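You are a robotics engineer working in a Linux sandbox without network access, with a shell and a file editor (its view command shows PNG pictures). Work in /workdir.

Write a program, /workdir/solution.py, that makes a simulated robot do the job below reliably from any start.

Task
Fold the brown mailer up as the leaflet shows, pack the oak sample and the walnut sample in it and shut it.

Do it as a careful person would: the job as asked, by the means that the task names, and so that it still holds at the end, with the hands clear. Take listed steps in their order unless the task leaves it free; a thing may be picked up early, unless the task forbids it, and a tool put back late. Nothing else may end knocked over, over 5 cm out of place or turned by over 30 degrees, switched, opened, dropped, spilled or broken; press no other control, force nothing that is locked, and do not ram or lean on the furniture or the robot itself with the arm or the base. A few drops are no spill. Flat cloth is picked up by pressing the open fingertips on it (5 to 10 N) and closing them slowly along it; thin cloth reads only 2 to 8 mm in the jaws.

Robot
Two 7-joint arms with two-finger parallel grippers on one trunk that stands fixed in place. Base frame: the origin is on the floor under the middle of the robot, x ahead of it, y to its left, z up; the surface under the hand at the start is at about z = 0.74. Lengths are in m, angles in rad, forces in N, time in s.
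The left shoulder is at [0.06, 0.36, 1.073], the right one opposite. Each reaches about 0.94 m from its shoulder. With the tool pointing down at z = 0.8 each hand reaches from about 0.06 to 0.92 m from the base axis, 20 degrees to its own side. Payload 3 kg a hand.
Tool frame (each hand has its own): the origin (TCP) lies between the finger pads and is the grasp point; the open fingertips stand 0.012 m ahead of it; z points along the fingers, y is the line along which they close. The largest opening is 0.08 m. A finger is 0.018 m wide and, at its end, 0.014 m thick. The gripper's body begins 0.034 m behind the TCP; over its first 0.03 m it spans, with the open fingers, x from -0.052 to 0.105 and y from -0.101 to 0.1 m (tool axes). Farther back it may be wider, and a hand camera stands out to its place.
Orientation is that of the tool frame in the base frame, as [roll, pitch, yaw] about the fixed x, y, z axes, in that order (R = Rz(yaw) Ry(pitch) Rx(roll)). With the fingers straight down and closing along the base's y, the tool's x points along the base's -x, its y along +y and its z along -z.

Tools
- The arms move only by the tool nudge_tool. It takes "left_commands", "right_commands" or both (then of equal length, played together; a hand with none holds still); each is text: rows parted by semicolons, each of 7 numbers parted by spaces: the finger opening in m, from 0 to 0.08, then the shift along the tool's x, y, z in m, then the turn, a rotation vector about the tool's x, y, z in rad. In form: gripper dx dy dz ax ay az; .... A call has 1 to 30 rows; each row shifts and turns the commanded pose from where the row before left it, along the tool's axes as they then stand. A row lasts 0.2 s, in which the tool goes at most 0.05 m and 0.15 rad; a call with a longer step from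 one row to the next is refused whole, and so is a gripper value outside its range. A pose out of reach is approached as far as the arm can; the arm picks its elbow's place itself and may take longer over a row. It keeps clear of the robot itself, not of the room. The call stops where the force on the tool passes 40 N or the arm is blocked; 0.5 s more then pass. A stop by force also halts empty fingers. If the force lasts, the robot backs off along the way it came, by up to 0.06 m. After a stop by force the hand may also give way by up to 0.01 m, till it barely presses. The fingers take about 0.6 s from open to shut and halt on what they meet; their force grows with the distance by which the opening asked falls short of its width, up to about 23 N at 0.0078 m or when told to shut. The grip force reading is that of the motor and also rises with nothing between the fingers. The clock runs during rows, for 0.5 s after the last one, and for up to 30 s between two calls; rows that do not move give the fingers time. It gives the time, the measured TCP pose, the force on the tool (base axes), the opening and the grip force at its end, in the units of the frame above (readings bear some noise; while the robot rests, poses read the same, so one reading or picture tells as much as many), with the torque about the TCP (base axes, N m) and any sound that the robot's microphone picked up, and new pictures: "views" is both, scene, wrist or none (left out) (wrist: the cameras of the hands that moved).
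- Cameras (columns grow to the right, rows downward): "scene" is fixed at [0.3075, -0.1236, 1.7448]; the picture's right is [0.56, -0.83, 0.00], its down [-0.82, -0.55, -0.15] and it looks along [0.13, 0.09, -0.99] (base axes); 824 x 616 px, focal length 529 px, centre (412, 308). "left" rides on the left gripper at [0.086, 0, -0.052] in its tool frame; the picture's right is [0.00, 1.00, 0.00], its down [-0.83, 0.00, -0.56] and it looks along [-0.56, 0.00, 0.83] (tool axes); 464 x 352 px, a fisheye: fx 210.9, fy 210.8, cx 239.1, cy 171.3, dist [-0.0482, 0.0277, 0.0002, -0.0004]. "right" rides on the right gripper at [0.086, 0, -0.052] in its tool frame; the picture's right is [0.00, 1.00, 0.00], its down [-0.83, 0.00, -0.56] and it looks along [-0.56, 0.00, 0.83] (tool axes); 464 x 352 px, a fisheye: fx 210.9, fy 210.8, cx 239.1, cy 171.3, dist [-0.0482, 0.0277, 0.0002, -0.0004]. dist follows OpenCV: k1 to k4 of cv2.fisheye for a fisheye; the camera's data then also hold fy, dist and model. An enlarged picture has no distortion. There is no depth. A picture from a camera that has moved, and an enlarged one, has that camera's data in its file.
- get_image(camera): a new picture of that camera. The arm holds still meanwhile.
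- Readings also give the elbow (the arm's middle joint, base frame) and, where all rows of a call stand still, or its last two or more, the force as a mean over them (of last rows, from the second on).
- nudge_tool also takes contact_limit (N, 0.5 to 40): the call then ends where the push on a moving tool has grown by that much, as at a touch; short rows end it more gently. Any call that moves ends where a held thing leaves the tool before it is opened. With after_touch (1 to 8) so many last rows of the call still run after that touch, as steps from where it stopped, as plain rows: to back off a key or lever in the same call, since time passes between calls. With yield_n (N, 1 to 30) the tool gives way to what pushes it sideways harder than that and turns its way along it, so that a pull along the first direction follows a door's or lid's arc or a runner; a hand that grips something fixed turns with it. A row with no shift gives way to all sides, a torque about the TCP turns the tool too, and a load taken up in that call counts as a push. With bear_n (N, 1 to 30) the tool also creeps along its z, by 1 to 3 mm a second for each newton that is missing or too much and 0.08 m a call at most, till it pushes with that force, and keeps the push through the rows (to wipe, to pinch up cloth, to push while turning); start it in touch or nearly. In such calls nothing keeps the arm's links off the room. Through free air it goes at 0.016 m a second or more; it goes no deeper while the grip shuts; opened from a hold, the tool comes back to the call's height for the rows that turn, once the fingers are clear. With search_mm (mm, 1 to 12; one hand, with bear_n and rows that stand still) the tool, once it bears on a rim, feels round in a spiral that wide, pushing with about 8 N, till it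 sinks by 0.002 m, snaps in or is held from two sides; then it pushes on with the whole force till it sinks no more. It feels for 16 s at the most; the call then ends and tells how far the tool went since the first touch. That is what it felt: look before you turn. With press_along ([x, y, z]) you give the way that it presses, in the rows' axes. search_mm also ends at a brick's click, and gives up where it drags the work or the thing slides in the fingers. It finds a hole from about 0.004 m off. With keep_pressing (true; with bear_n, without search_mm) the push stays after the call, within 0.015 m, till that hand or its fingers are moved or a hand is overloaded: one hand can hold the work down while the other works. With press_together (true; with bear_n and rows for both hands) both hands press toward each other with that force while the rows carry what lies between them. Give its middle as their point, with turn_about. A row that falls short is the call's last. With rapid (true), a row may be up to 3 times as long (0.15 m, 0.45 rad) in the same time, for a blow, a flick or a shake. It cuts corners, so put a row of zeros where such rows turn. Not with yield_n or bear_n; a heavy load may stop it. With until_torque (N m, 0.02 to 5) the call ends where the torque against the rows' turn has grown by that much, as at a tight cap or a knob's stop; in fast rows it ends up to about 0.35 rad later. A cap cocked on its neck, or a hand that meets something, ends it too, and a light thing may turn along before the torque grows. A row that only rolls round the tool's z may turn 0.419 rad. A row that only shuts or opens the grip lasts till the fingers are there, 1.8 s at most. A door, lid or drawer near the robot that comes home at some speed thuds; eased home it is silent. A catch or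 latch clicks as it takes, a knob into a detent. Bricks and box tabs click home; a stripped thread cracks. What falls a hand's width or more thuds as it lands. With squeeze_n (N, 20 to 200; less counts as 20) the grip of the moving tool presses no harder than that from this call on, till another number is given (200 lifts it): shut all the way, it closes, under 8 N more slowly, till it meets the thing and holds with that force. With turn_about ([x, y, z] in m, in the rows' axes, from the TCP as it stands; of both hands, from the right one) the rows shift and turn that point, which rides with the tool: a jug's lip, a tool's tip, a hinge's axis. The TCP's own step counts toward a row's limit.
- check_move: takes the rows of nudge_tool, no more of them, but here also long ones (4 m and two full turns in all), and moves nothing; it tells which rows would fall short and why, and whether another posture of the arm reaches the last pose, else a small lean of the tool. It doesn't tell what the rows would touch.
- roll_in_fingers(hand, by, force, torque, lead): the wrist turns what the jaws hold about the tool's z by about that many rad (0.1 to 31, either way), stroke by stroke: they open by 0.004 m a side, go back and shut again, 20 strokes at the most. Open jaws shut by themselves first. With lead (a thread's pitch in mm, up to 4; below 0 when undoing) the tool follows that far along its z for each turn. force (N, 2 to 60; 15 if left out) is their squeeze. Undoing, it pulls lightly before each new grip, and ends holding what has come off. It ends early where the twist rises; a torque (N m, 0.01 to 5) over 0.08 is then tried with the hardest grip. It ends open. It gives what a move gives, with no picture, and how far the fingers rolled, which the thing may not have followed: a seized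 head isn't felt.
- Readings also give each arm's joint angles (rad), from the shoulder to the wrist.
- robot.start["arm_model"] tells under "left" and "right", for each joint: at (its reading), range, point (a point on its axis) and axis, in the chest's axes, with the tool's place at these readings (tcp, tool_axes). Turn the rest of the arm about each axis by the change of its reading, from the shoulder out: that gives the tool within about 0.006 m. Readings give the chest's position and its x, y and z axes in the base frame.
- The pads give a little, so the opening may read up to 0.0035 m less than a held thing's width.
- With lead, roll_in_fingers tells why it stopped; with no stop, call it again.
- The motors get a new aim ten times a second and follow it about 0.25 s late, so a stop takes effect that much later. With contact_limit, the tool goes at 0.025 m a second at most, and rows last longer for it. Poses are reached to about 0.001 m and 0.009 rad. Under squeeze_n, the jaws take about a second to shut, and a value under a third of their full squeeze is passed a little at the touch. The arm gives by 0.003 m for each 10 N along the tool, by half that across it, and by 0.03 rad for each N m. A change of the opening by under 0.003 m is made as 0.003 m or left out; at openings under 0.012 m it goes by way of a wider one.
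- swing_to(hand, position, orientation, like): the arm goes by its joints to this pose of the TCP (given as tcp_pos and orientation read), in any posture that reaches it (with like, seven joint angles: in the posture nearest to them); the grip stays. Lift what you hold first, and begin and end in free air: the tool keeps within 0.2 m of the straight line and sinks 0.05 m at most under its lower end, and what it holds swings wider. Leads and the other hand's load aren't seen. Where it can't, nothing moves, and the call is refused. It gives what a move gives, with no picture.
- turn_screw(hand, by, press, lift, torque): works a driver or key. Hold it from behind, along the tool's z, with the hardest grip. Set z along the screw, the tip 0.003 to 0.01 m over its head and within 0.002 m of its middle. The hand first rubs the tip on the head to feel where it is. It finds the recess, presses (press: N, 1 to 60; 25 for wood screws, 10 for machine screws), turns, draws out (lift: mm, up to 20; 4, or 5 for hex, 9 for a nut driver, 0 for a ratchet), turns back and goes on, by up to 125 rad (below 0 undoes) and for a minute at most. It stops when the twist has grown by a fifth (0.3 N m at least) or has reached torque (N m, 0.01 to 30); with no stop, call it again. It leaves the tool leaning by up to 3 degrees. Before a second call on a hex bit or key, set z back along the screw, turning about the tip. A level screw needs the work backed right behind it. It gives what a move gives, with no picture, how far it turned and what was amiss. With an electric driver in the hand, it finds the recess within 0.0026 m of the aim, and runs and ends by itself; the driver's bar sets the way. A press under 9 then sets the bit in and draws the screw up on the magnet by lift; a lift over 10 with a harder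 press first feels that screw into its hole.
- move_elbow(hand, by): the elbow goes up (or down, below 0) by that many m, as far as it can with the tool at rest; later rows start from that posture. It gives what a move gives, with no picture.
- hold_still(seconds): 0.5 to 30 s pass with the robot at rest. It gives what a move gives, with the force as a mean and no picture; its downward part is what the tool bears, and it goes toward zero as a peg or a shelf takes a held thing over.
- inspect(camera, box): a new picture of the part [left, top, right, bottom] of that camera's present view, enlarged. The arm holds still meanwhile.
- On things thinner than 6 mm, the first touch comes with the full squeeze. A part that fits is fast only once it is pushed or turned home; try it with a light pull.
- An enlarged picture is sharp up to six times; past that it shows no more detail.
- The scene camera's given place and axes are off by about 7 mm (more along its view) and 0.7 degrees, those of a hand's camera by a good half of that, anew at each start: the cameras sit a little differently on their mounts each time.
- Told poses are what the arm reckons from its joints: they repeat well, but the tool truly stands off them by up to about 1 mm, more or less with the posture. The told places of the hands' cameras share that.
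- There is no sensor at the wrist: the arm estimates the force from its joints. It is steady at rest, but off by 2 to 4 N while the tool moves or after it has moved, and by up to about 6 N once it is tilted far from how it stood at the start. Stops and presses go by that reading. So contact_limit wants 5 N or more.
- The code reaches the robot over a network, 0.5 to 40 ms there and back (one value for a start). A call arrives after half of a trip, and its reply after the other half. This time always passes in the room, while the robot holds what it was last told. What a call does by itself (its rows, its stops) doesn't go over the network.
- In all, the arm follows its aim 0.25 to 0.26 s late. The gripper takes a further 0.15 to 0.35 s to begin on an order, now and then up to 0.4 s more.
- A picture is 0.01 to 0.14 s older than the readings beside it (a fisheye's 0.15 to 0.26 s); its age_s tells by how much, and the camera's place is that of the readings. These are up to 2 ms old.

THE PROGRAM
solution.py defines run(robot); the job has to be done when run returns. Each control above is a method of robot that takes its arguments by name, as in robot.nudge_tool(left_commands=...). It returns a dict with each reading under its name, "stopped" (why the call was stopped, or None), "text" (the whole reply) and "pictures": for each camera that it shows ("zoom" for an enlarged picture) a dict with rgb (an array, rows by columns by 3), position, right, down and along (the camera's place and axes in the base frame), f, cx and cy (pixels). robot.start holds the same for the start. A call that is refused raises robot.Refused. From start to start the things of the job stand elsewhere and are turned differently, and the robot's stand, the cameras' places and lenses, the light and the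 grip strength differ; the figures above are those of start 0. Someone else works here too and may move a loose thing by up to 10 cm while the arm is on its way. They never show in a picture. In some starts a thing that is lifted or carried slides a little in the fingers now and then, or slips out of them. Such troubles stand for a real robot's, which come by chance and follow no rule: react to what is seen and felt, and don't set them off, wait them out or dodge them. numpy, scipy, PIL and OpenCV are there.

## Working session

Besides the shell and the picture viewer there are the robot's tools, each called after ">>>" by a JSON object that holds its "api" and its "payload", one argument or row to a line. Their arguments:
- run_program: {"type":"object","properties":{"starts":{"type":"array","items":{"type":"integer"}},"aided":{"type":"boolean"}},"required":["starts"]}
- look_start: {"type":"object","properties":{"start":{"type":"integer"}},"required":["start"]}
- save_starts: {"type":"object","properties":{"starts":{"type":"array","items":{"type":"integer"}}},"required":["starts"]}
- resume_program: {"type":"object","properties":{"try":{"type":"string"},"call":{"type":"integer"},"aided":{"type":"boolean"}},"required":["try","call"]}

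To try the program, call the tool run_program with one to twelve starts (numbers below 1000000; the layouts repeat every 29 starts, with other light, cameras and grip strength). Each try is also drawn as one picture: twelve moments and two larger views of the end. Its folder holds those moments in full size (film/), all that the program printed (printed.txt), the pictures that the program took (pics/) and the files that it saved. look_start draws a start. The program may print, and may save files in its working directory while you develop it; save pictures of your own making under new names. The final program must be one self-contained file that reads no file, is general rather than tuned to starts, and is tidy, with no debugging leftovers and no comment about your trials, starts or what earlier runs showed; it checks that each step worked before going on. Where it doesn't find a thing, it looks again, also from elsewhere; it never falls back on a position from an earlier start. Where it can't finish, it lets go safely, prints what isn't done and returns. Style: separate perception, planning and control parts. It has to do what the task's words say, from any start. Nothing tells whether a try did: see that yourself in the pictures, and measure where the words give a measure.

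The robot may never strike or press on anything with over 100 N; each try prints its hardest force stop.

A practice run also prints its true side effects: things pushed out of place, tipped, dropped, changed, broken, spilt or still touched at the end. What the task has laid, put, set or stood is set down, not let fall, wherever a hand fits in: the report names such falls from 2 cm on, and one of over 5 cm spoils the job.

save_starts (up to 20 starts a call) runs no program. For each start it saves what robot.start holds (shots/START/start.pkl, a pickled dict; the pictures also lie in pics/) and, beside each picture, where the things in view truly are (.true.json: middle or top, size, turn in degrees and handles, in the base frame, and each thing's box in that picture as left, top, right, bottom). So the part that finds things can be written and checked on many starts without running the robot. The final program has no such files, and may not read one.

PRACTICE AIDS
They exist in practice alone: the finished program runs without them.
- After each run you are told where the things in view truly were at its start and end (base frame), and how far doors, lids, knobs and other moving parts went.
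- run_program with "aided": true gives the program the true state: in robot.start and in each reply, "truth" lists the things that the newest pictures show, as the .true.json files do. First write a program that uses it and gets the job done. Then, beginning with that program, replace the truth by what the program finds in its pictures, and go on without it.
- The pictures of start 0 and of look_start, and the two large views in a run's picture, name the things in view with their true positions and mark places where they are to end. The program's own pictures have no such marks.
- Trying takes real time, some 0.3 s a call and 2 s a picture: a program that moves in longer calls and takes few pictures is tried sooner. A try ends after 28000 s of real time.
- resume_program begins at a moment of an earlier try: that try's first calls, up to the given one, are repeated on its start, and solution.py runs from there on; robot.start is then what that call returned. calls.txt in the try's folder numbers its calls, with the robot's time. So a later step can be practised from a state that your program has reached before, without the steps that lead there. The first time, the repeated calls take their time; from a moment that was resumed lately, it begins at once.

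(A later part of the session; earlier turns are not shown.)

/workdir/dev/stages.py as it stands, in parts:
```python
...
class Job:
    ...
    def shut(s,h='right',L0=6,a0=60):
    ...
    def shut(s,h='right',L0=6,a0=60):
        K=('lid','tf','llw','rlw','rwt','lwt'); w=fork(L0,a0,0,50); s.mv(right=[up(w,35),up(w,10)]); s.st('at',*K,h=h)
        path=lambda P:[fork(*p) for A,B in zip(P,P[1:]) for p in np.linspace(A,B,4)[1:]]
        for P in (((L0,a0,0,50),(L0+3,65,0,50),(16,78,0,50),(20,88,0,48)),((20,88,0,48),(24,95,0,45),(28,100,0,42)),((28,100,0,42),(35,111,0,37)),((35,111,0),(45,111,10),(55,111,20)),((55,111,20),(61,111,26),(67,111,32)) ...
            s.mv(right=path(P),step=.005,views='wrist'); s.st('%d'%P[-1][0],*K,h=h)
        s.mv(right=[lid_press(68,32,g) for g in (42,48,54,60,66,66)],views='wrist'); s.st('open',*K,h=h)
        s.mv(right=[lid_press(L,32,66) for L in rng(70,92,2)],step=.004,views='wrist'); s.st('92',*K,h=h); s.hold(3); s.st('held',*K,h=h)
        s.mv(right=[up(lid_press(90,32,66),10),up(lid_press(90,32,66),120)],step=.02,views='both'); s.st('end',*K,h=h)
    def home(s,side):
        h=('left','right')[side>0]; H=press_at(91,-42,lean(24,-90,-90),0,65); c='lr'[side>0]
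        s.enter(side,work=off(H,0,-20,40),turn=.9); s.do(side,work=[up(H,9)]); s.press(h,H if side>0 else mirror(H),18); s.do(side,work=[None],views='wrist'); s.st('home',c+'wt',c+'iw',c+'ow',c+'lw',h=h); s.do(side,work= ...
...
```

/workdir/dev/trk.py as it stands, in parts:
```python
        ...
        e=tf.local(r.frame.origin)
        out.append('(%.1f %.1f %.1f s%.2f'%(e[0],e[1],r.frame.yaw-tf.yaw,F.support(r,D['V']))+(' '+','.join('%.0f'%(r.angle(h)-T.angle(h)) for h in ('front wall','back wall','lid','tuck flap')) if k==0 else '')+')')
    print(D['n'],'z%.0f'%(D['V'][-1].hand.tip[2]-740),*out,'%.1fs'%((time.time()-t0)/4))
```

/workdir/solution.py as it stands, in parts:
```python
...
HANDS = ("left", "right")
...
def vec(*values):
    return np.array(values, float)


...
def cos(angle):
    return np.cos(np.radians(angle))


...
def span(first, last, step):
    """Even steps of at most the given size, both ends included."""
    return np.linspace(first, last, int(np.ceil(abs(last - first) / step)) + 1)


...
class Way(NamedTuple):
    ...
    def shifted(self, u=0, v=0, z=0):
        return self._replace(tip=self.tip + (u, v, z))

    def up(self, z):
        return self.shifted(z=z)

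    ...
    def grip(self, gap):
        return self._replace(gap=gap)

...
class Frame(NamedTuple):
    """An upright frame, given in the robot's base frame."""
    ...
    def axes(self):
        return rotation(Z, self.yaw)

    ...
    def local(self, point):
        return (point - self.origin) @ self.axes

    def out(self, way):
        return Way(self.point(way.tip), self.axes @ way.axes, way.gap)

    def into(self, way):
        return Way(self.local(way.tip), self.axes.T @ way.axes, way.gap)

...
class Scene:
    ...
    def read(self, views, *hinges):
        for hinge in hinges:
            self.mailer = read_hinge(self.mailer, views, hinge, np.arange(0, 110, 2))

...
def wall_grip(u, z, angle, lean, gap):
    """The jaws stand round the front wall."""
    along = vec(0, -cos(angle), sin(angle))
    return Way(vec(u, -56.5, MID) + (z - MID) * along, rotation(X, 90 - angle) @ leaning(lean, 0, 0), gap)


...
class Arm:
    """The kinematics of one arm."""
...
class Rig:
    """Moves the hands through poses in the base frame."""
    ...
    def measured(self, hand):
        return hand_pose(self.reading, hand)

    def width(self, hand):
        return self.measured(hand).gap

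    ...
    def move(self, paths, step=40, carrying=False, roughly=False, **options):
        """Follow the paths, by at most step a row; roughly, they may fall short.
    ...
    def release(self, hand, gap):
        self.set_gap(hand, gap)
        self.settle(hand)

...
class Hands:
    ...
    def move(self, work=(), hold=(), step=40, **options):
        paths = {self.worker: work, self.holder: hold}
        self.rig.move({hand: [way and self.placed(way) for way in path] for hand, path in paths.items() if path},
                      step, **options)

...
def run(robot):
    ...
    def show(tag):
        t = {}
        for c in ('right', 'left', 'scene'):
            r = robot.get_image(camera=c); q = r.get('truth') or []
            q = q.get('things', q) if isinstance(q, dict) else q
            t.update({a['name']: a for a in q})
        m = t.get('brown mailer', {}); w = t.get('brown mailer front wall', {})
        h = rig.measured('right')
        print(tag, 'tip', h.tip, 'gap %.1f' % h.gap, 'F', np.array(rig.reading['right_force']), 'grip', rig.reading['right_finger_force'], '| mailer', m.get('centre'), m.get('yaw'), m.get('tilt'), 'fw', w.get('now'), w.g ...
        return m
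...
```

>>> {"api": "resume_program", "payload": {
  "try": "106_start595",
  "call": 257,
  "aided": true
}}

```text
start 595: the program ran to its end; ended at 404 s after 35 calls; force stops 1, the hardest at 40 N; side effects: mailer front is still touched; picture: runs/107_start595/film.png
truly, at the start (base frame, m): brown mailer middle [0.388, 0.165, 0.741], turned -82.0 degrees; oak sample middle [0.39, -0.14, 0.748], turned -173.0 degrees; brown mailer inside top [0.392, 0.165, 0.743], turned -82.0 degrees; walnut sample middle [0.553, -0.064, 0.748], turned 14.0 degrees; brown mailer left lid wing middle [0.544, 0.293, 0.741], turned to 0.0 degrees (shut 90.0, open 0.0); brown mailer lid middle [0.559, 0.19, 0.741], turned to -0.0 degrees (shut 90.0, open 0.0); brown mailer left back ear middle [0.456, 0.291, 0.741], turned to 0.0 degrees (shut 90.0, open 0.0); brown mailer back wall middle [0.474, 0.177, 0.741], turned to -0.0 degrees (shut 90.0, open 0.0); brown mailer tuck flap middle [0.639, 0.202, 0.741], turned to -0.0 degrees (shut 90.0, open 0.0); mailer leaflet middle [0.813, 0.047, 0.873], turned -93.0 degrees; brown mailer left outer wall middle [0.37, 0.287, 0.741], turned to -0.0 degrees (shut 90.0, open 0.0); brown mailer right lid wing middle [0.575, 0.087, 0.741], turned to 0.0 degrees (shut 90.0, open 0.0); brown mailer left wall top middle [0.365, 0.321, 0.741], turned to 0.0 degrees (shut 90.0, open 0.0); brown mailer right back ear middle [0.49, 0.064, 0.741], turned to 0.0 degrees (shut 90.0, open 0.0); brown mailer left inner wall middle [0.36, 0.354, 0.741], turned to 0.0 degrees (shut 90.0, open 0.0); end bracket middle [0.475, -0.338, 0.757], turned 5.0 degrees
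truly, at the end (base frame, m): brown mailer middle [0.438, 0.056, 0.778], turned -97.0 degrees; oak sample middle [0.395, -0.235, 0.748], turned -173.0 degrees; brown mailer inside top [0.442, 0.055, 0.776], turned -97.0 degrees; walnut sample middle [0.609, -0.235, 0.748], turned 14.0 degrees; brown mailer front wall middle [0.408, 0.059, 0.84], turned to 77.8 degrees (shut 90.0, open 0.0); brown mailer right front ear middle [0.392, -0.054, 0.84], turned to -4.9 degrees (shut 90.0, open 0.0); brown mailer right outer wall middle [0.423, -0.067, 0.778], turned to 0.1 degrees (shut 90.0, open 0.0); brown mailer right wall top middle [0.419, -0.101, 0.778], turned to -0.3 degrees (shut 90.0, open 0.0); brown mailer back wall middle [0.506, 0.048, 0.76], turned to 74.4 degrees (shut 90.0, open 0.0); brown mailer right back ear middle [0.492, -0.066, 0.757], turned to -4.1 degrees (shut 90.0, open 0.0); brown mailer left front ear middle [0.42, 0.174, 0.84], turned to -4.9 degrees (shut 90.0, open 0.0); brown mailer right inner wall middle [0.415, -0.134, 0.778], turned to 0.3 degrees (shut 90.0, open 0.0); brown mailer lid middle [0.57, 0.04, 0.816], turned to 9.2 degrees (shut 90.0, open 0.0); brown mailer right lid wing middle [0.558, -0.064, 0.816], turned to 0.1 degrees (shut 90.0, open 0.0); brown mailer left outer wall middle [0.453, 0.179, 0.778], turned to 0.0 degrees (shut 90.0, open 0.0); brown mailer left back ear middle [0.52, 0.162, 0.757], turned to -4.1 degrees (shut 90.0, open 0.0)
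truly, parts that move: brown mailer left lid wing turns from 90 (shut) to 0 (open) degrees: 0 at the start, 0 to 0 on the way, 0 at the end; brown mailer lid turns from 90 (shut) to 0 (open) degrees: -0 at the start, -0 to 25 on the way, 9.2 at the end; brown mailer left back ear turns from 90 (shut) to 0 (open) degrees: 0 at the start, -17.8 to 0 on the way, -4.1 at the end; brown mailer back wall turns from 90 (shut) to 0 (open) degrees: -0 at the start, -0 to 144.1 on the way, 74.4 at the end; brown mailer tuck flap turns from 90 (shut) to 0 (open) degrees: -0 at the start, -17.5 to 43.6 on the way, 2.2 at the end; brown mailer left outer wall turns from 90 (shut) to 0 (open) degrees: -0 at the start, -0 to 0.1 on the way, 0 at the end; brown mailer right lid wing turns from 90 (shut) to 0 (open) degrees: 0 at the start, 0 to 0.1 on the way, 0.1 at the end; brown mailer left wall top turns from 90 (shut) to 0 (open) degrees: 0 at the start, 0 to 0 on the way, 0 at the end
start tip [450.6  12.9 773.7] gap 2.7 F [-2.  -0.7  2.4] grip 24.1 | mailer [0.508, 0.059, 0.742] -88.0 0 fw 86.0 [0.45, 0.057, 0.772] None []
[[0.03, -1.0, 0.08], [-1.0, -0.03, -0.0], [0.0, -0.08, -1.0]]
released tip [450.8  13.1 772.8] gap 35.9 F [-1.5  0.1 -1. ] grip 0.1 | mailer [0.524, 0.059, 0.742] -88.0 0 fw 87.2 [0.466, 0.057, 0.772] None []
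up 1 tip [449.8  13.1 779.9] gap 35.9 F [-1.3 -0.4 -1.6] grip 0.0 | mailer [0.523, 0.059, 0.745] -88.0 4 fw 83.4 [0.465, 0.057, 0.779] None []
up 2 tip [448.4  12.1 786.4] gap 35.9 F [-1.9 -0.6 -1.3] grip 0.3 | mailer [0.521, 0.058, 0.748] -88.0 7 fw 80.2 [0.464, 0.056, 0.785] None []
up 3 tip [447.6  12.6 793.3] gap 35.9 F [-2.5 -1.4 -0.5] grip 0.1 | mailer [0.517, 0.059, 0.752] -88.0 11 fw 79.6 [0.462, 0.057, 0.793] None []
up 4 tip [447.1  12.2 800.1] gap 35.9 F [-2.1 -1.7 -0.9] grip 0.0 | mailer [0.513, 0.058, 0.756] -88.0 14 fw 79.1 [0.46, 0.056, 0.799] None []
up 5 tip [446.1  12.6 808. ] gap 35.9 F [-1.8 -1.2  0.6] grip 0.1 | mailer [0.508, 0.058, 0.76] -88.0 18 fw 78.8 [0.458, 0.057, 0.807] None []
up 6 tip [445.5  12.6 814.4] gap 35.9 F [-1.5 -0.5  1.9] grip 0.0 | mailer [0.503, 0.058, 0.763] -88.0 22 fw 78.6 [0.456, 0.057, 0.814] None []
back tip [400.4  11.9 842.9] gap 35.9 F [-0.8 -0.6 -0.5] grip 0.0 | mailer [0.438, 0.056, 0.778] -97.0 39 fw 77.8 [0.408, 0.059, 0.84] None []
```

```bash
cd /workdir/runs/107_start595/pics && ls | grep png | head -8 | tr '\n' ' '; python3 - <<'EOF'
import cv2,numpy as np,glob
n=sorted(glob.glob('*_right.png')); n=[k for k in n if not k.startswith('000')]
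sel=[n[0],n[1],n[4],n[7]]
ims=[cv2.resize(cv2.imread(k)[120:330,130:350],None,fx=1.5,fy=1.5,interpolation=cv2.INTER_CUBIC) for k in sel]
for k,i in zip(sel,ims): cv2.putText(i,k,(4,16),0,.55,(0,255,255),2)
cv2.imwrite('/workdir/dev/m.png',np.hstack(ims))
EOF
grep -n "^CARD\|^FINGER\|^TIP" /workdir/src/*.py
```

```text
300_right.png 301_left.png 302_scene.png 304_right.png 305_left.png 306_scene.png 308_right.png 309_left.png /workdir/src/p0_geometry.py:16:TIP = 12                                    # the fingertips stand so far ahead of the TCP
/workdir/src/p0_geometry.py:17:FINGER_X, FINGER_Y = 9, 14                  # half a fingertip's width, and its thickness
/workdir/src/p0_geometry.py:265:CARD = 3
```

View /workdir/dev/m.png

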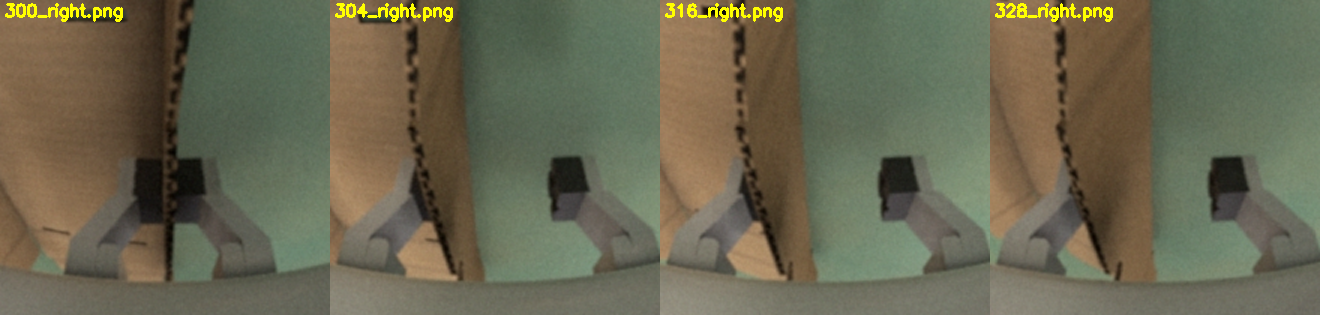

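```bash
cd /workdir && cat > dev/probe_lib.py <<'EOF'


class Probe:
    def __init__(s, robot):
        np.set_printoptions(precision=1, suppress=True, linewidth=200)
        s.robot, s.rig = robot, Rig(robot); s.arms = {h: Arm(robot.start, h) for h in HANDS} if 'arm_model' in robot.start else None
        s.look()
    def look(s):
        q = s.robot.get_image(camera='left').get('truth') or []
        q = q.get('things', q) if isinstance(q, dict) else q
        s.t = t = {a['name']: a for a in q}; m = t['brown mailer']
        s.frame = Frame(vec(*np.array(m['centre'][:2]) * 1e3, 740.3), m['yaw']); s.fw = t['brown mailer front wall']['now']; s.tilt = m['tilt']
        s.wall = np.array(t['brown mailer front wall']['centre']) * 1e3
        return s.frame
    def go(s, ways, step=40, frame=None, **k):
        s.rig.move({'right': [(frame or s.f).out(w) for w in ways]}, step, **k)
    def off(s):
        """the wall's middle from the hand's middle, along v"""
        s.look(); return (s.wall - s.rig.measured('right').tip) @ s.f.axes[:, 1]
EOF
cat > dev/probe.py <<'EOF'
def run(robot):
    P = Probe(robot); rig = P.rig; home = P.frame
    print('start', P.frame, P.fw, rig.measured('right').tip)
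    def trial(name, grip, shut=(0,) * 4, dv=40, **opt):
        P.f = P.look()
        if P.f.local(home.origin)[1] < 0: dv = -dv
        P.go([grip.shifted(0, -4, 42), grip], 15)
        P.go([grip.grip(g) for g in shut], **opt); w = rig.width('right'); ff = rig.reading['right_finger_force']; g = grip.grip(shut[-1])
        if dv: P.go([g.shifted(v=dv * s) for s in (1 - cos(span(0, 180, 15))) / 2], 15); g = g.shifted(v=dv)
        w2 = rig.width('right'); a = P.off()
        rig.release('right', 36); b = P.off(); g = g.grip(36)
        print(name, 'w %.1f %.1f f %.1f' % (w, w2, ff), 'off %.1f > %.1f' % (a, b), 'fw %.0f' % P.fw, 'STUCK' if abs(b - a) > 9 else '', flush=True)
        if abs(b - a) > 9:
            sg = np.sign(b - a)
            P.go([g.shifted(v=-6 * sg)], 3); print('   shift', '%.1f' % P.off())
            for k, ways in (('down', [g.up(-4), g.up(-10)]), ('down more', [g.up(-18)]), ('shut', [g.grip(0)] * 4 + [g] * 4), ('slide', [g.shifted(25), g])):
                P.go(ways, 4); c = P.off(); P.go([rig.aim['right'] and P.f.into(rig.aim['right']).shifted(v=-8 * sg)], 4); d = P.off()
                print('  ', k, '%.1f %.1f' % (c, d), 'fw %.0f' % P.fw, 'tilt', P.tilt, np.array(rig.reading['right_force']), flush=True)
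                if abs(d - c) > 4: break
            else: raise SystemExit
            g = P.f.into(rig.aim['right'])
        P.go([g.shifted(0, -5, 45)], 15)
    A = wall_grip(45, 33, 85, 0, 36)
    try:
        for k in range(3):
            trial('A', A)
            trial('A still', A, dv=0)
            trial('B', wall_grip(45, 37, 89, 22, 30))
            trial('C', A, (12, 12, 8, 8, 2, 2, 2, 2))
            trial('E', wall_grip(45, 44, 85, 0, 36))
    except SystemExit: pass
EOF
cat dev/final_105.py dev/probe_lib.py dev/probe.py > solution.py
```

```text
(no output)
```

>>> {"api": "resume_program", "payload": {
  "try": "106_start595",
  "call": 254,
  "aided": true
}}

```text
start 595: the program ran to its end; ended at 536 s after 130 calls; force stops 1, the hardest at 40 N; side effects: none; picture: runs/108_start595/film.png
truly, at the start (base frame, m): brown mailer middle [0.388, 0.165, 0.741], turned -82.0 degrees; oak sample middle [0.39, -0.14, 0.748], turned -173.0 degrees; brown mailer inside top [0.392, 0.165, 0.743], turned -82.0 degrees; walnut sample middle [0.553, -0.064, 0.748], turned 14.0 degrees; brown mailer left lid wing middle [0.544, 0.293, 0.741], turned to 0.0 degrees (shut 90.0, open 0.0); brown mailer lid middle [0.559, 0.19, 0.741], turned to -0.0 degrees (shut 90.0, open 0.0); brown mailer left back ear middle [0.456, 0.291, 0.741], turned to 0.0 degrees (shut 90.0, open 0.0); brown mailer back wall middle [0.474, 0.177, 0.741], turned to -0.0 degrees (shut 90.0, open 0.0); brown mailer tuck flap middle [0.639, 0.202, 0.741], turned to -0.0 degrees (shut 90.0, open 0.0); mailer leaflet middle [0.813, 0.047, 0.873], turned -93.0 degrees; brown mailer left outer wall middle [0.37, 0.287, 0.741], turned to -0.0 degrees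 (shut 90.0, open 0.0); brown mailer right lid wing middle [0.575, 0.087, 0.741], turned to 0.0 degrees (shut 90.0, open 0.0); brown mailer left wall top middle [0.365, 0.321, 0.741], turned to 0.0 degrees (shut 90.0, open 0.0); brown mailer right back ear middle [0.49, 0.064, 0.741], turned to 0.0 degrees (shut 90.0, open 0.0); brown mailer left inner wall middle [0.36, 0.354, 0.741], turned to 0.0 degrees (shut 90.0, open 0.0); end bracket middle [0.475, -0.338, 0.757], turned 5.0 degrees
truly, at the end (base frame, m): brown mailer middle [0.438, 0.061, 0.741], turned -55.0 degrees; oak sample middle [0.395, -0.235, 0.748], turned -173.0 degrees; brown mailer inside top [0.442, 0.064, 0.743], turned -55.0 degrees; walnut sample middle [0.609, -0.235, 0.748], turned 14.0 degrees; brown mailer front wall middle [0.389, 0.027, 0.772], turned to 84.0 degrees (shut 90.0, open 0.0); brown mailer right front ear middle [0.454, -0.068, 0.77], turned to -2.8 degrees (shut 90.0, open 0.0); brown mailer right outer wall middle [0.509, -0.041, 0.742], turned to 0.0 degrees (shut 90.0, open 0.0); brown mailer lid middle [0.505, 0.108, 0.854], turned to 8.5 degrees (shut 90.0, open 0.0); brown mailer back wall middle [0.492, 0.099, 0.771], turned to 73.6 degrees (shut 90.0, open 0.0); brown mailer right lid wing middle [0.565, 0.022, 0.855], turned to 0.1 degrees (shut 90.0, open 0.0); brown mailer right wall top middle [0.528, -0.068, 0.742], turned to 0.2 degrees (shut 90.0, open 0.0); brown mailer right back ear middle [0.559, 0.005, 0.769], turned to -5.9 degrees (shut 90.0, open 0.0); brown mailer left front ear middle [0.323, 0.121, 0.77], turned to -2.8 degrees (shut 90.0, open 0.0); brown mailer tuck flap middle [0.514, 0.114, 0.936], turned to 2.2 degrees (shut 90.0, open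 0.0); brown mailer right inner wall middle [0.547, -0.096, 0.742], turned to 0.4 degrees (shut 90.0, open 0.0); brown mailer left outer wall middle [0.368, 0.163, 0.742], turned to 0.0 degrees (shut 90.0, open 0.0)
truly, parts that move: brown mailer left lid wing turns from 90 (shut) to 0 (open) degrees: 0 at the start, 0 to 0 on the way, 0 at the end; brown mailer lid turns from 90 (shut) to 0 (open) degrees: -0 at the start, -0 to 25 on the way, 8.5 at the end; brown mailer left back ear turns from 90 (shut) to 0 (open) degrees: 0 at the start, -17.8 to 0 on the way, -5.9 at the end; brown mailer back wall turns from 90 (shut) to 0 (open) degrees: -0 at the start, -0 to 144.1 on the way, 73.6 at the end; brown mailer tuck flap turns from 90 (shut) to 0 (open) degrees: -0 at the start, -17.5 to 43.6 on the way, 2.2 at the end; brown mailer left outer wall turns from 90 (shut) to 0 (open) degrees: -0 at the start, -0 to 0.2 on the way, 0 at the end; brown mailer right lid wing turns from 90 (shut) to 0 (open) degrees: 0 at the start, 0 to 0.1 on the way, 0.1 at the end; brown mailer left wall top turns from 90 (shut) to 0 (open) degrees: 0 at the start, -0.1 to 0 on the way, -0.1 at the end
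start Frame(origin=array([455. ,  58. , 740.3]), yaw=-88.0) 67.2 [349.3   7.3 823. ]
A w 0.0 0.0 f 19.0 off 6.3 > 19.3 fw 59 STUCK
   shift 22.8
   down 22.0 29.6 fw 61 tilt 40 [-0.1 -0.1 -1.1]
A still w 2.7 2.7 f 23.9 off 1.0 > 16.0 fw 86 STUCK
   shift 17.2
   down 11.3 15.7 fw 78 tilt 0 [-1.3 -1.4 -1.4]
B w 2.7 2.7 f 24.0 off 0.6 > -2.5 fw 84 
C w 3.1 3.1 f 2.5 off 0.4 > 0.4 fw 84 
E w 2.7 2.7 f 24.0 off 1.2 > 1.2 fw 84 
A w 2.7 2.7 f 24.5 off 0.5 > -0.7 fw 84 
A still w 2.7 2.7 f 24.6 off 1.0 > 0.2 fw 84 
B w 2.7 2.7 f 23.5 off 0.3 > -2.5 fw 84 
C w 3.1 3.1 f 2.4 off 1.0 > 0.1 fw 84 
E w 2.7 2.7 f 23.8 off 1.5 > 1.3 fw 84 
A w 2.7 2.7 f 24.0 off 0.1 > 0.0 fw 84 
A still w 2.7 2.7 f 23.8 off 0.8 > -0.6 fw 84 
B w 2.7 2.7 f 23.6 off 0.5 > -2.3 fw 84 
C w 3.1 3.1 f 2.5 off 0.7 > 0.2 fw 84 
E w 2.7 2.7 f 24.0 off 2.2 > 1.0 fw 84
```

```bash
cd /workdir && cat > dev/probe.py <<'EOF'
def run(robot):
    P = Probe(robot); rig = P.rig; P.f = P.frame
    print('start', P.frame, P.fw, P.tilt, P.f.local(rig.measured('right').tip), P.f.local(P.wall), rig.width('right'), rig.reading['right_force'])
    robot.get_image(camera='right')
    g = P.f.into(rig.aim['right'])
    P.go([g.grip(SHUT)] * 4); a = P.off(); print('shut', rig.width('right'), rig.reading['right_finger_force'], a, P.fw, P.tilt, P.f.local(P.wall))
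    g = g.grip(SHUT)
    P.go([g.shifted(40 * s, 150 * s) for s in (1 - cos(span(0, 180, 15))) / 2], 15); g = g.shifted(40, 150); a = P.off(); print('carried', rig.width('right'), a, P.fw, P.tilt, P.frame)
    rig.release('right', 36); b = P.off(); g = g.grip(36); print('released', b, P.fw, P.tilt)
    P.go([g.up(-10)], 4); print('down', P.off(), P.fw, P.tilt)
    P.go([g.shifted(0, -5, 42)]); print('up', P.off(), P.fw, P.tilt, P.frame)
SHUT = 0
EOF
cat dev/final_105.py dev/probe_lib.py dev/probe.py > solution.py
```

```text
(no output)
```

>>> {"api": "resume_program", "payload": {
  "try": "106_start595",
  "call": 235,
  "aided": true
}}

```text
start 595: the program ran to its end; ended at 372 s after 12 calls; force stops 1, the hardest at 40 N; side effects: mailer front is still touched; picture: runs/109_start595/film.png
truly, at the start (base frame, m): brown mailer middle [0.388, 0.165, 0.741], turned -82.0 degrees; oak sample middle [0.39, -0.14, 0.748], turned -173.0 degrees; brown mailer inside top [0.392, 0.165, 0.743], turned -82.0 degrees; walnut sample middle [0.553, -0.064, 0.748], turned 14.0 degrees; brown mailer left lid wing middle [0.544, 0.293, 0.741], turned to 0.0 degrees (shut 90.0, open 0.0); brown mailer lid middle [0.559, 0.19, 0.741], turned to -0.0 degrees (shut 90.0, open 0.0); brown mailer left back ear middle [0.456, 0.291, 0.741], turned to 0.0 degrees (shut 90.0, open 0.0); brown mailer back wall middle [0.474, 0.177, 0.741], turned to -0.0 degrees (shut 90.0, open 0.0); brown mailer tuck flap middle [0.639, 0.202, 0.741], turned to -0.0 degrees (shut 90.0, open 0.0); mailer leaflet middle [0.813, 0.047, 0.873], turned -93.0 degrees; brown mailer left outer wall middle [0.37, 0.287, 0.741], turned to -0.0 degrees (shut 90.0,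 open 0.0); brown mailer right lid wing middle [0.575, 0.087, 0.741], turned to 0.0 degrees (shut 90.0, open 0.0); brown mailer left wall top middle [0.365, 0.321, 0.741], turned to 0.0 degrees (shut 90.0, open 0.0); brown mailer right back ear middle [0.49, 0.064, 0.741], turned to 0.0 degrees (shut 90.0, open 0.0); brown mailer left inner wall middle [0.36, 0.354, 0.741], turned to 0.0 degrees (shut 90.0, open 0.0); end bracket middle [0.475, -0.338, 0.757], turned 5.0 degrees
truly, at the end (base frame, m): brown mailer middle [0.482, 0.098, 0.762], turned -86.0 degrees; brown mailer inside top [0.486, 0.098, 0.762], turned -86.0 degrees; walnut sample middle [0.609, -0.235, 0.748], turned 14.0 degrees; brown mailer front wall middle [0.427, 0.094, 0.811], turned to 65.2 degrees (shut 90.0, open 0.0); brown mailer right front ear middle [0.432, -0.021, 0.81], turned to -4.9 degrees (shut 90.0, open 0.0); brown mailer right outer wall middle [0.49, -0.026, 0.762], turned to 0.4 degrees (shut 90.0, open 0.0); brown mailer back wall middle [0.552, 0.102, 0.768], turned to 77.3 degrees (shut 90.0, open 0.0); brown mailer right wall top middle [0.492, -0.06, 0.762], turned to -0.3 degrees (shut 90.0, open 0.0); brown mailer right back ear middle [0.56, -0.013, 0.765], turned to -5.9 degrees (shut 90.0, open 0.0); brown mailer lid middle [0.59, 0.104, 0.844], turned to 9.5 degrees (shut 90.0, open 0.0); brown mailer left front ear middle [0.418, 0.209, 0.81], turned to -4.9 degrees (shut 90.0, open 0.0); brown mailer right lid wing middle [0.597, 0.0, 0.845], turned to 0.1 degrees (shut 90.0, open 0.0); brown mailer right inner wall middle [0.494, -0.093, 0.763], turned to 0.3 degrees (shut 90.0, open 0.0); brown mailer left outer wall middle [0.475, 0.221, 0.761], turned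 to 0.2 degrees (shut 90.0, open 0.0); brown mailer left back ear middle [0.546, 0.216, 0.765], turned to -5.9 degrees (shut 90.0, open 0.0); brown mailer tuck flap middle [0.621, 0.107, 0.919], turned to 2.2 degrees (shut 90.0, open 0.0)
truly, parts that move: brown mailer left lid wing turns from 90 (shut) to 0 (open) degrees: 0 at the start, 0 to 0 on the way, 0 at the end; brown mailer lid turns from 90 (shut) to 0 (open) degrees: -0 at the start, -0 to 25 on the way, 9.5 at the end; brown mailer left back ear turns from 90 (shut) to 0 (open) degrees: 0 at the start, -17.8 to 0 on the way, -5.9 at the end; brown mailer back wall turns from 90 (shut) to 0 (open) degrees: -0 at the start, -0 to 144.1 on the way, 77.3 at the end; brown mailer tuck flap turns from 90 (shut) to 0 (open) degrees: -0 at the start, -17.5 to 43.6 on the way, 2.2 at the end; brown mailer left outer wall turns from 90 (shut) to 0 (open) degrees: -0 at the start, -0 to 0.2 on the way, 0.2 at the end; brown mailer right lid wing turns from 90 (shut) to 0 (open) degrees: 0 at the start, 0 to 0.1 on the way, 0.1 at the end; brown mailer left wall top turns from 90 (shut) to 0 (open) degrees: 0 at the start, 0 to 0 on the way, 0 at the end
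start Frame(origin=array([355. , 129. , 740.3]), yaw=-86.0) 83.6 0 [ 44.  -61.3  33.3] [ -0.1 -59.1  31.7] 35.9 [-1.3, -1.1, -1.5]
shut 2.3 23.9 1.3282400774612033 83.8 0 [ -0.2 -60.1  31.7]
carried 2.3 0.8746175084154024 84.1 0 Frame(origin=array([507. , 100. , 740.3]), yaw=-86.0)
released -13.049862209357245 76.4 0
down -12.500049161706409 74.9 0
up -14.96068469625484 65.2 20 Frame(origin=array([482. ,  98. , 740.3]), yaw=-86.0)
```

```bash
cd /workdir && cat > dev/probe.py <<'EOF'
def run(robot):
    P = Probe(robot); rig = P.rig; P.f = P.frame; home = P.frame; rng = np.random.default_rng(1); stats = {}
    def trial(name, grip, shut, first=False):
        P.f = P.frame
        if not first:
            back = np.clip(P.f.local(home.origin)[1], -4, 4)
            grip = grip.shifted(rng.uniform(-8, 8), rng.uniform(-2.5, 2.5) + back * .5, rng.uniform(-2, 2))
            P.go([grip], 15)
        a = P.off()
        P.go([grip.grip(shut)] * 4); w = rig.width('right'); ff = rig.reading['right_finger_force']
        rig.release('right', 36); b = P.off(); stuck = abs(b) > 9
        stats.setdefault(name, []).append('%.1f/%.0f%s' % (w, ff, '!' * int(stuck)))
        if stuck:
            print(name, 'w %.1f f %.1f' % (w, ff), 'off %.1f > %.1f' % (a, b), 'fw %.0f' % P.fw, 'STUCK', flush=True)
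            g, sg = grip.grip(36), np.sign(b)
            for k, ways in (('light', [g.grip(2)] * 4), ('full', [g.grip(0)] * 4), ('down', [g.up(-6), g.up(-12), g.up(-12).grip(2)] + [g.up(-12).grip(2)] * 4), ('full', [g.grip(0)] * 4), ('full', [g.grip(0)] * 4)):
                P.go(ways, 4); rig.release('right', 36); c = P.off(); print('  ', k, '%.1f' % c, 'fw %.0f' % P.fw, 'tilt', P.tilt, flush=True)
                if abs(c) < 9: break
            else: raise SystemExit
    A = wall_grip(45, 33, 85, 0, 36)
    try:
        trial('L', P.f.into(rig.aim['right']), 1.5, True)
        for k in range(30):
            trial('A', A, 0); trial('L', A, 1.5); trial('B', wall_grip(45, 37, 89, 22, 30), 0)
    except SystemExit: pass
    for k, v in stats.items(): print(k, *v)
EOF
cat dev/final_105.py dev/probe_lib.py dev/probe.py > solution.py
```

```text
(no output)
```

>>> {"api": "resume_program", "payload": {
  "try": "106_start595",
  "call": 235,
  "aided": true
}}

```text
start 595: the program ran to its end; ended at 822 s after 486 calls; force stops 1, the hardest at 40 N; side effects: none; picture: runs/110_start595/film.png
truly, at the start (base frame, m): brown mailer middle [0.388, 0.165, 0.741], turned -82.0 degrees; oak sample middle [0.39, -0.14, 0.748], turned -173.0 degrees; brown mailer inside top [0.392, 0.165, 0.743], turned -82.0 degrees; walnut sample middle [0.553, -0.064, 0.748], turned 14.0 degrees; brown mailer left lid wing middle [0.544, 0.293, 0.741], turned to 0.0 degrees (shut 90.0, open 0.0); brown mailer lid middle [0.559, 0.19, 0.741], turned to -0.0 degrees (shut 90.0, open 0.0); brown mailer left back ear middle [0.456, 0.291, 0.741], turned to 0.0 degrees (shut 90.0, open 0.0); brown mailer back wall middle [0.474, 0.177, 0.741], turned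 to -0.0 degrees (shut 90.0, open 0.0); brown mailer tuck flap middle [0.639, 0.202, 0.741], turned to -0.0 degrees (shut 90.0, open 0.0); mailer leaflet middle [0.813, 0.047, 0.873], turned -93.0 degrees; brown mailer left outer wall middle [0.37, 0.287, 0.741], turned to -0.0 degrees (shut 90.0, open 0.0); brown mailer right lid wing middle [0.575, 0.087, 0.741], turned to 0.0 degrees (shut 90.0, open 0.0); brown mailer left wall top middle [0.365, 0.321, 0.741], turned to 0.0 degrees (shut 90.0, open 0.0); brown mailer right back ear middle [0.49, 0.064, 0.741], turned to 0.0 degrees (shut 90.0, open 0.0); brown mailer left inner wall middle [0.36, 0.354, 0.741], turned to 0.0 degrees (shut 90.0, open 0.0); end bracket middle [0.475, -0.338, 0.757], turned 5.0 degrees
truly, at the end (base frame, m): brown mailer middle [0.357, 0.115, 0.741], turned -87.0 degrees; oak sample middle [0.395, -0.235, 0.748], turned -173.0 degrees; brown mailer inside top [0.361, 0.115, 0.743], turned -87.0 degrees; walnut sample middle [0.609, -0.235, 0.748], turned 14.0 degrees; brown mailer front wall middle [0.297, 0.112, 0.772], turned to 84.0 degrees (shut 90.0, open 0.0); brown mailer right front ear middle [0.302, -0.003, 0.77], turned to -4.8 degrees (shut 90.0, open 0.0); brown mailer right outer wall middle [0.364, -0.009, 0.742], turned to 0.0 degrees (shut 90.0, open 0.0); brown mailer right wall top middle [0.365, -0.043, 0.742], turned to -0.2 degrees (shut 90.0, open 0.0); brown mailer back wall middle [0.422, 0.119, 0.771], turned to 73.0 degrees (shut 90.0, open 0.0); brown mailer right back ear middle [0.43, 0.004, 0.769], turned to -5.8 degrees (shut 90.0, open 0.0); brown mailer right inner wall middle [0.367, -0.076, 0.742], turned to 0.2 degrees (shut 90.0, open 0.0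); brown mailer right lid wing middle [0.445, 0.015, 0.855], turned to 0.1 degrees (shut 90.0, open 0.0); brown mailer lid middle [0.439, 0.119, 0.854], turned to 8.2 degrees (shut 90.0, open 0.0); brown mailer left front ear middle [0.289, 0.226, 0.77], turned to -4.9 degrees (shut 90.0, open 0.0); brown mailer left outer wall middle [0.35, 0.239, 0.742], turned to 0.0 degrees (shut 90.0, open 0.0); brown mailer left back ear middle [0.418, 0.233, 0.769], turned to -5.8 degrees (shut 90.0, open 0.0)
truly, parts that move: brown mailer left lid wing turns from 90 (shut) to 0 (open) degrees: 0 at the start, 0 to 0 on the way, 0 at the end; brown mailer lid turns from 90 (shut) to 0 (open) degrees: -0 at the start, -0 to 11 on the way, 8.2 at the end; brown mailer left back ear turns from 90 (shut) to 0 (open) degrees: 0 at the start, -5.9 to 0 on the way, -5.8 at the end; brown mailer back wall turns from 90 (shut) to 0 (open) degrees: -0 at the start, -0 to 85.5 on the way, 73 at the end; brown mailer tuck flap turns from 90 (shut) to 0 (open) degrees: -0 at the start, -0 to 2.2 on the way, 2.2 at the end; brown mailer left outer wall turns from 90 (shut) to 0 (open) degrees: -0 at the start, -0 to 0.1 on the way, 0 at the end; brown mailer right lid wing turns from 90 (shut) to 0 (open) degrees: 0 at the start, 0 to 0.1 on the way, 0.1 at the end; brown mailer left wall top turns from 90 (shut) to 0 (open) degrees: 0 at the start, 0 to 0 on the way, 0 at the end
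L w 2.3 f 24.3 off 2.2 > -12.7 fw 76 STUCK
   light -12.7 fw 77 tilt 0
   full -3.7 fw 81 tilt 0
A w 2.7 f 23.8 off 1.5 > -12.2 fw 76 STUCK
   light -4.5 fw 77 tilt 0
A w 2.7 f 24.0 off -0.4 > 16.8 fw 86 STUCK
   light 16.7 fw 86 tilt 1
   full 16.1 fw 86 tilt 1
   down 17.2 fw 84 tilt 1
   full -1.2 fw 84 tilt 0
A w 2.7 f 23.9 off 1.7 > -13.0 fw 77 STUCK
   light -13.4 fw 78 tilt 0
   full -0.1 fw 84 tilt 0
L w 2.3 f 23.8 off 2.2 > -12.2 fw 76 STUCK
   light 0.5 fw 84 tilt 0
L 2.3/24! 2.7/24 2.7/24 2.7/24 2.7/24 2.7/24 2.7/24 2.7/24 2.7/24 2.7/24 2.7/24 2.7/24 2.7/24 2.7/24 2.7/24 2.7/24 2.7/24 2.7/24 2.7/24 2.7/25 2.7/24 2.7/24 2.7/24 2.7/24 2.7/24 2.3/24! 2.7/24 2.7/24 2.7/25 2.7/24 2.7/24
A 2.7/24 2.7/24 2.7/24 2.7/24! 2.7/24 2.7/24! 2.7/24 2.7/24 2.7/24 2.7/24 2.7/24 2.7/24 2.7/24 2.7/24 2.7/24 2.7/25 2.7/24 2.7/24! 2.7/24 2.7/24 2.7/24 2.7/24 2.7/24 2.7/24 2.7/24 2.7/24 2.7/24 2.7/23 2.7/24 2.7/24
B 2.7/24 2.7/24 2.7/24 2.7/24 2.7/23 2.7/24 2.7/24 2.7/24 2.7/24 2.7/24 2.7/24 2.7/24 2.7/24 2.7/24 2.7/24 2.7/24 2.7/24 2.7/24 2.7/24 2.7/23 2.7/24 2.7/24 2.7/24 2.7/24 2.7/24 2.7/24 2.7/24 2.7/24 2.7/24 2.7/24
```

```bash
cd /workdir && python3 - <<'EOF'
s=open('dev/probe.py').read()
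i=s.index("    try:\n        trial('L'")
s=s[:i]+'''    try:
        for k in range(45):
            trial('lean 10', wall_grip(45, 37, 85, 10, 36), 0); trial('lean -12', wall_grip(45, 37, 85, -12, 36), 0)
            trial('lean 10, 89', wall_grip(45, 37, 89, 10, 36), 0); trial('light', A, 2.2)
    except SystemExit: pass
    import collections
    for k, v in stats.items(): print(k, dict(collections.Counter(v)))
'''
open('dev/probe.py','w').write(s)
EOF
cat dev/final_105.py dev/probe_lib.py dev/probe.py > solution.py
```

```text
(no output)
```

>>> {"api": "resume_program", "payload": {
  "try": "106_start595",
  "call": 235,
  "aided": true
}}

```text
start 595: the program ran to its end; ended at 1237 s after 919 calls; force stops 0; side effects: none; picture: runs/111_start595/film.png
truly, at the start (base frame, m): brown mailer middle [0.388, 0.165, 0.741], turned -82.0 degrees; oak sample middle [0.39, -0.14, 0.748], turned -173.0 degrees; brown mailer inside top [0.392, 0.165, 0.743], turned -82.0 degrees; walnut sample middle [0.553, -0.064, 0.748], turned 14.0 degrees; brown mailer left lid wing middle [0.544, 0.293, 0.741], turned to 0.0 degrees (shut 90.0, open 0.0); brown mailer lid middle [0.559, 0.19, 0.741], turned to -0.0 degrees (shut 90.0, open 0.0); brown mailer left back ear middle [0.456, 0.291, 0.741], turned to 0.0 degrees (shut 90.0, open 0.0); brown mailer back wall middle [0.474, 0.177, 0.741], turned to -0.0 degrees (shut 90.0, open 0.0); brown mailer tuck flap middle [0.639, 0.202, 0.741], turned to -0.0 degrees (shut 90.0, open 0.0); mailer leaflet middle [0.813, 0.047, 0.873], turned -93.0 degrees; brown mailer left outer wall middle [0.37, 0.287, 0.741], turned to -0.0 degrees (shut 90.0, open 0.0); brown mailer right lid wing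 middle [0.575, 0.087, 0.741], turned to 0.0 degrees (shut 90.0, open 0.0); brown mailer left wall top middle [0.365, 0.321, 0.741], turned to 0.0 degrees (shut 90.0, open 0.0); brown mailer right back ear middle [0.49, 0.064, 0.741], turned to 0.0 degrees (shut 90.0, open 0.0); brown mailer left inner wall middle [0.36, 0.354, 0.741], turned to 0.0 degrees (shut 90.0, open 0.0); end bracket middle [0.475, -0.338, 0.757], turned 5.0 degrees
truly, at the end (base frame, m): brown mailer middle [0.358, 0.112, 0.741], turned -85.0 degrees; oak sample middle [0.395, -0.235, 0.748], turned -173.0 degrees; brown mailer inside top [0.362, 0.112, 0.743], turned -85.0 degrees; walnut sample middle [0.609, -0.235, 0.748], turned 14.0 degrees; brown mailer front wall middle [0.298, 0.107, 0.772], turned to 84.0 degrees (shut 90.0, open 0.0); brown mailer right front ear middle [0.306, -0.007, 0.77], turned to -4.8 degrees (shut 90.0, open 0.0); brown mailer right outer wall middle [0.368, -0.012, 0.742], turned to 0.1 degrees (shut 90.0, open 0.0); brown mailer right wall top middle [0.371, -0.045, 0.742], turned to -0.2 degrees (shut 90.0, open 0.0); brown mailer back wall middle [0.423, 0.117, 0.771], turned to 72.7 degrees (shut 90.0, open 0.0); brown mailer right back ear middle [0.435, 0.003, 0.769], turned to -5.8 degrees (shut 90.0, open 0.0); brown mailer right inner wall middle [0.374, -0.078, 0.742], turned to 0.2 degrees (shut 90.0, open 0.0); brown mailer left front ear middle [0.287, 0.221, 0.77], turned to -4.8 degrees (shut 90.0, open 0.0); brown mailer lid middle [0.441, 0.119, 0.854], turned to 8.1 degrees (shut 90.0, open 0.0); brown mailer right lid wing middle [0.45, 0.015, 0.855], turned to 0.1 degrees (shut 90.0, open 0.0); brown mailer left outer wall middle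 [0.348, 0.236, 0.742], turned to 0.0 degrees (shut 90.0, open 0.0); brown mailer left back ear middle [0.416, 0.232, 0.769], turned to -5.8 degrees (shut 90.0, open 0.0)
truly, parts that move: brown mailer left lid wing turns from 90 (shut) to 0 (open) degrees: 0 at the start, 0 to 0 on the way, 0 at the end; brown mailer lid turns from 90 (shut) to 0 (open) degrees: -0 at the start, -0 to 11 on the way, 8.1 at the end; brown mailer left back ear turns from 90 (shut) to 0 (open) degrees: 0 at the start, -5.9 to 0 on the way, -5.8 at the end; brown mailer back wall turns from 90 (shut) to 0 (open) degrees: -0 at the start, -0 to 85.5 on the way, 72.7 at the end; brown mailer tuck flap turns from 90 (shut) to 0 (open) degrees: -0 at the start, -0 to 2.2 on the way, 2.2 at the end; brown mailer left outer wall turns from 90 (shut) to 0 (open) degrees: -0 at the start, -0 to 0.1 on the way, 0 at the end; brown mailer right lid wing turns from 90 (shut) to 0 (open) degrees: 0 at the start, 0 to 0.1 on the way, 0.1 at the end; brown mailer left wall top turns from 90 (shut) to 0 (open) degrees: 0 at the start, 0 to 0 on the way, 0 at the end
light w 3.1 f 2.8 off 1.6 > -12.9 fw 76 STUCK
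   light -13.5 fw 76 tilt 0
   full -11.0 fw 72 tilt 0
   down -0.8 fw 84 tilt 0
light w 2.7 f 2.5 off -0.6 > 16.9 fw 85 STUCK
   light -12.2 fw 75 tilt 0
   full -11.1 fw 72 tilt 0
   down -1.1 fw 84 tilt 0
lean 10 {'2.7/24': 42, '2.7/25': 2, '2.7/23': 1}
lean -12 {'2.7/24': 40, '2.7/25': 2, '2.7/23': 3}
lean 10, 89 {'2.7/24': 45}
light {'3.1/3': 38, '3.1/4': 2, '3.1/3!': 1, '3.1/2': 2, '2.7/2!': 1, '2.7/3': 1}
```

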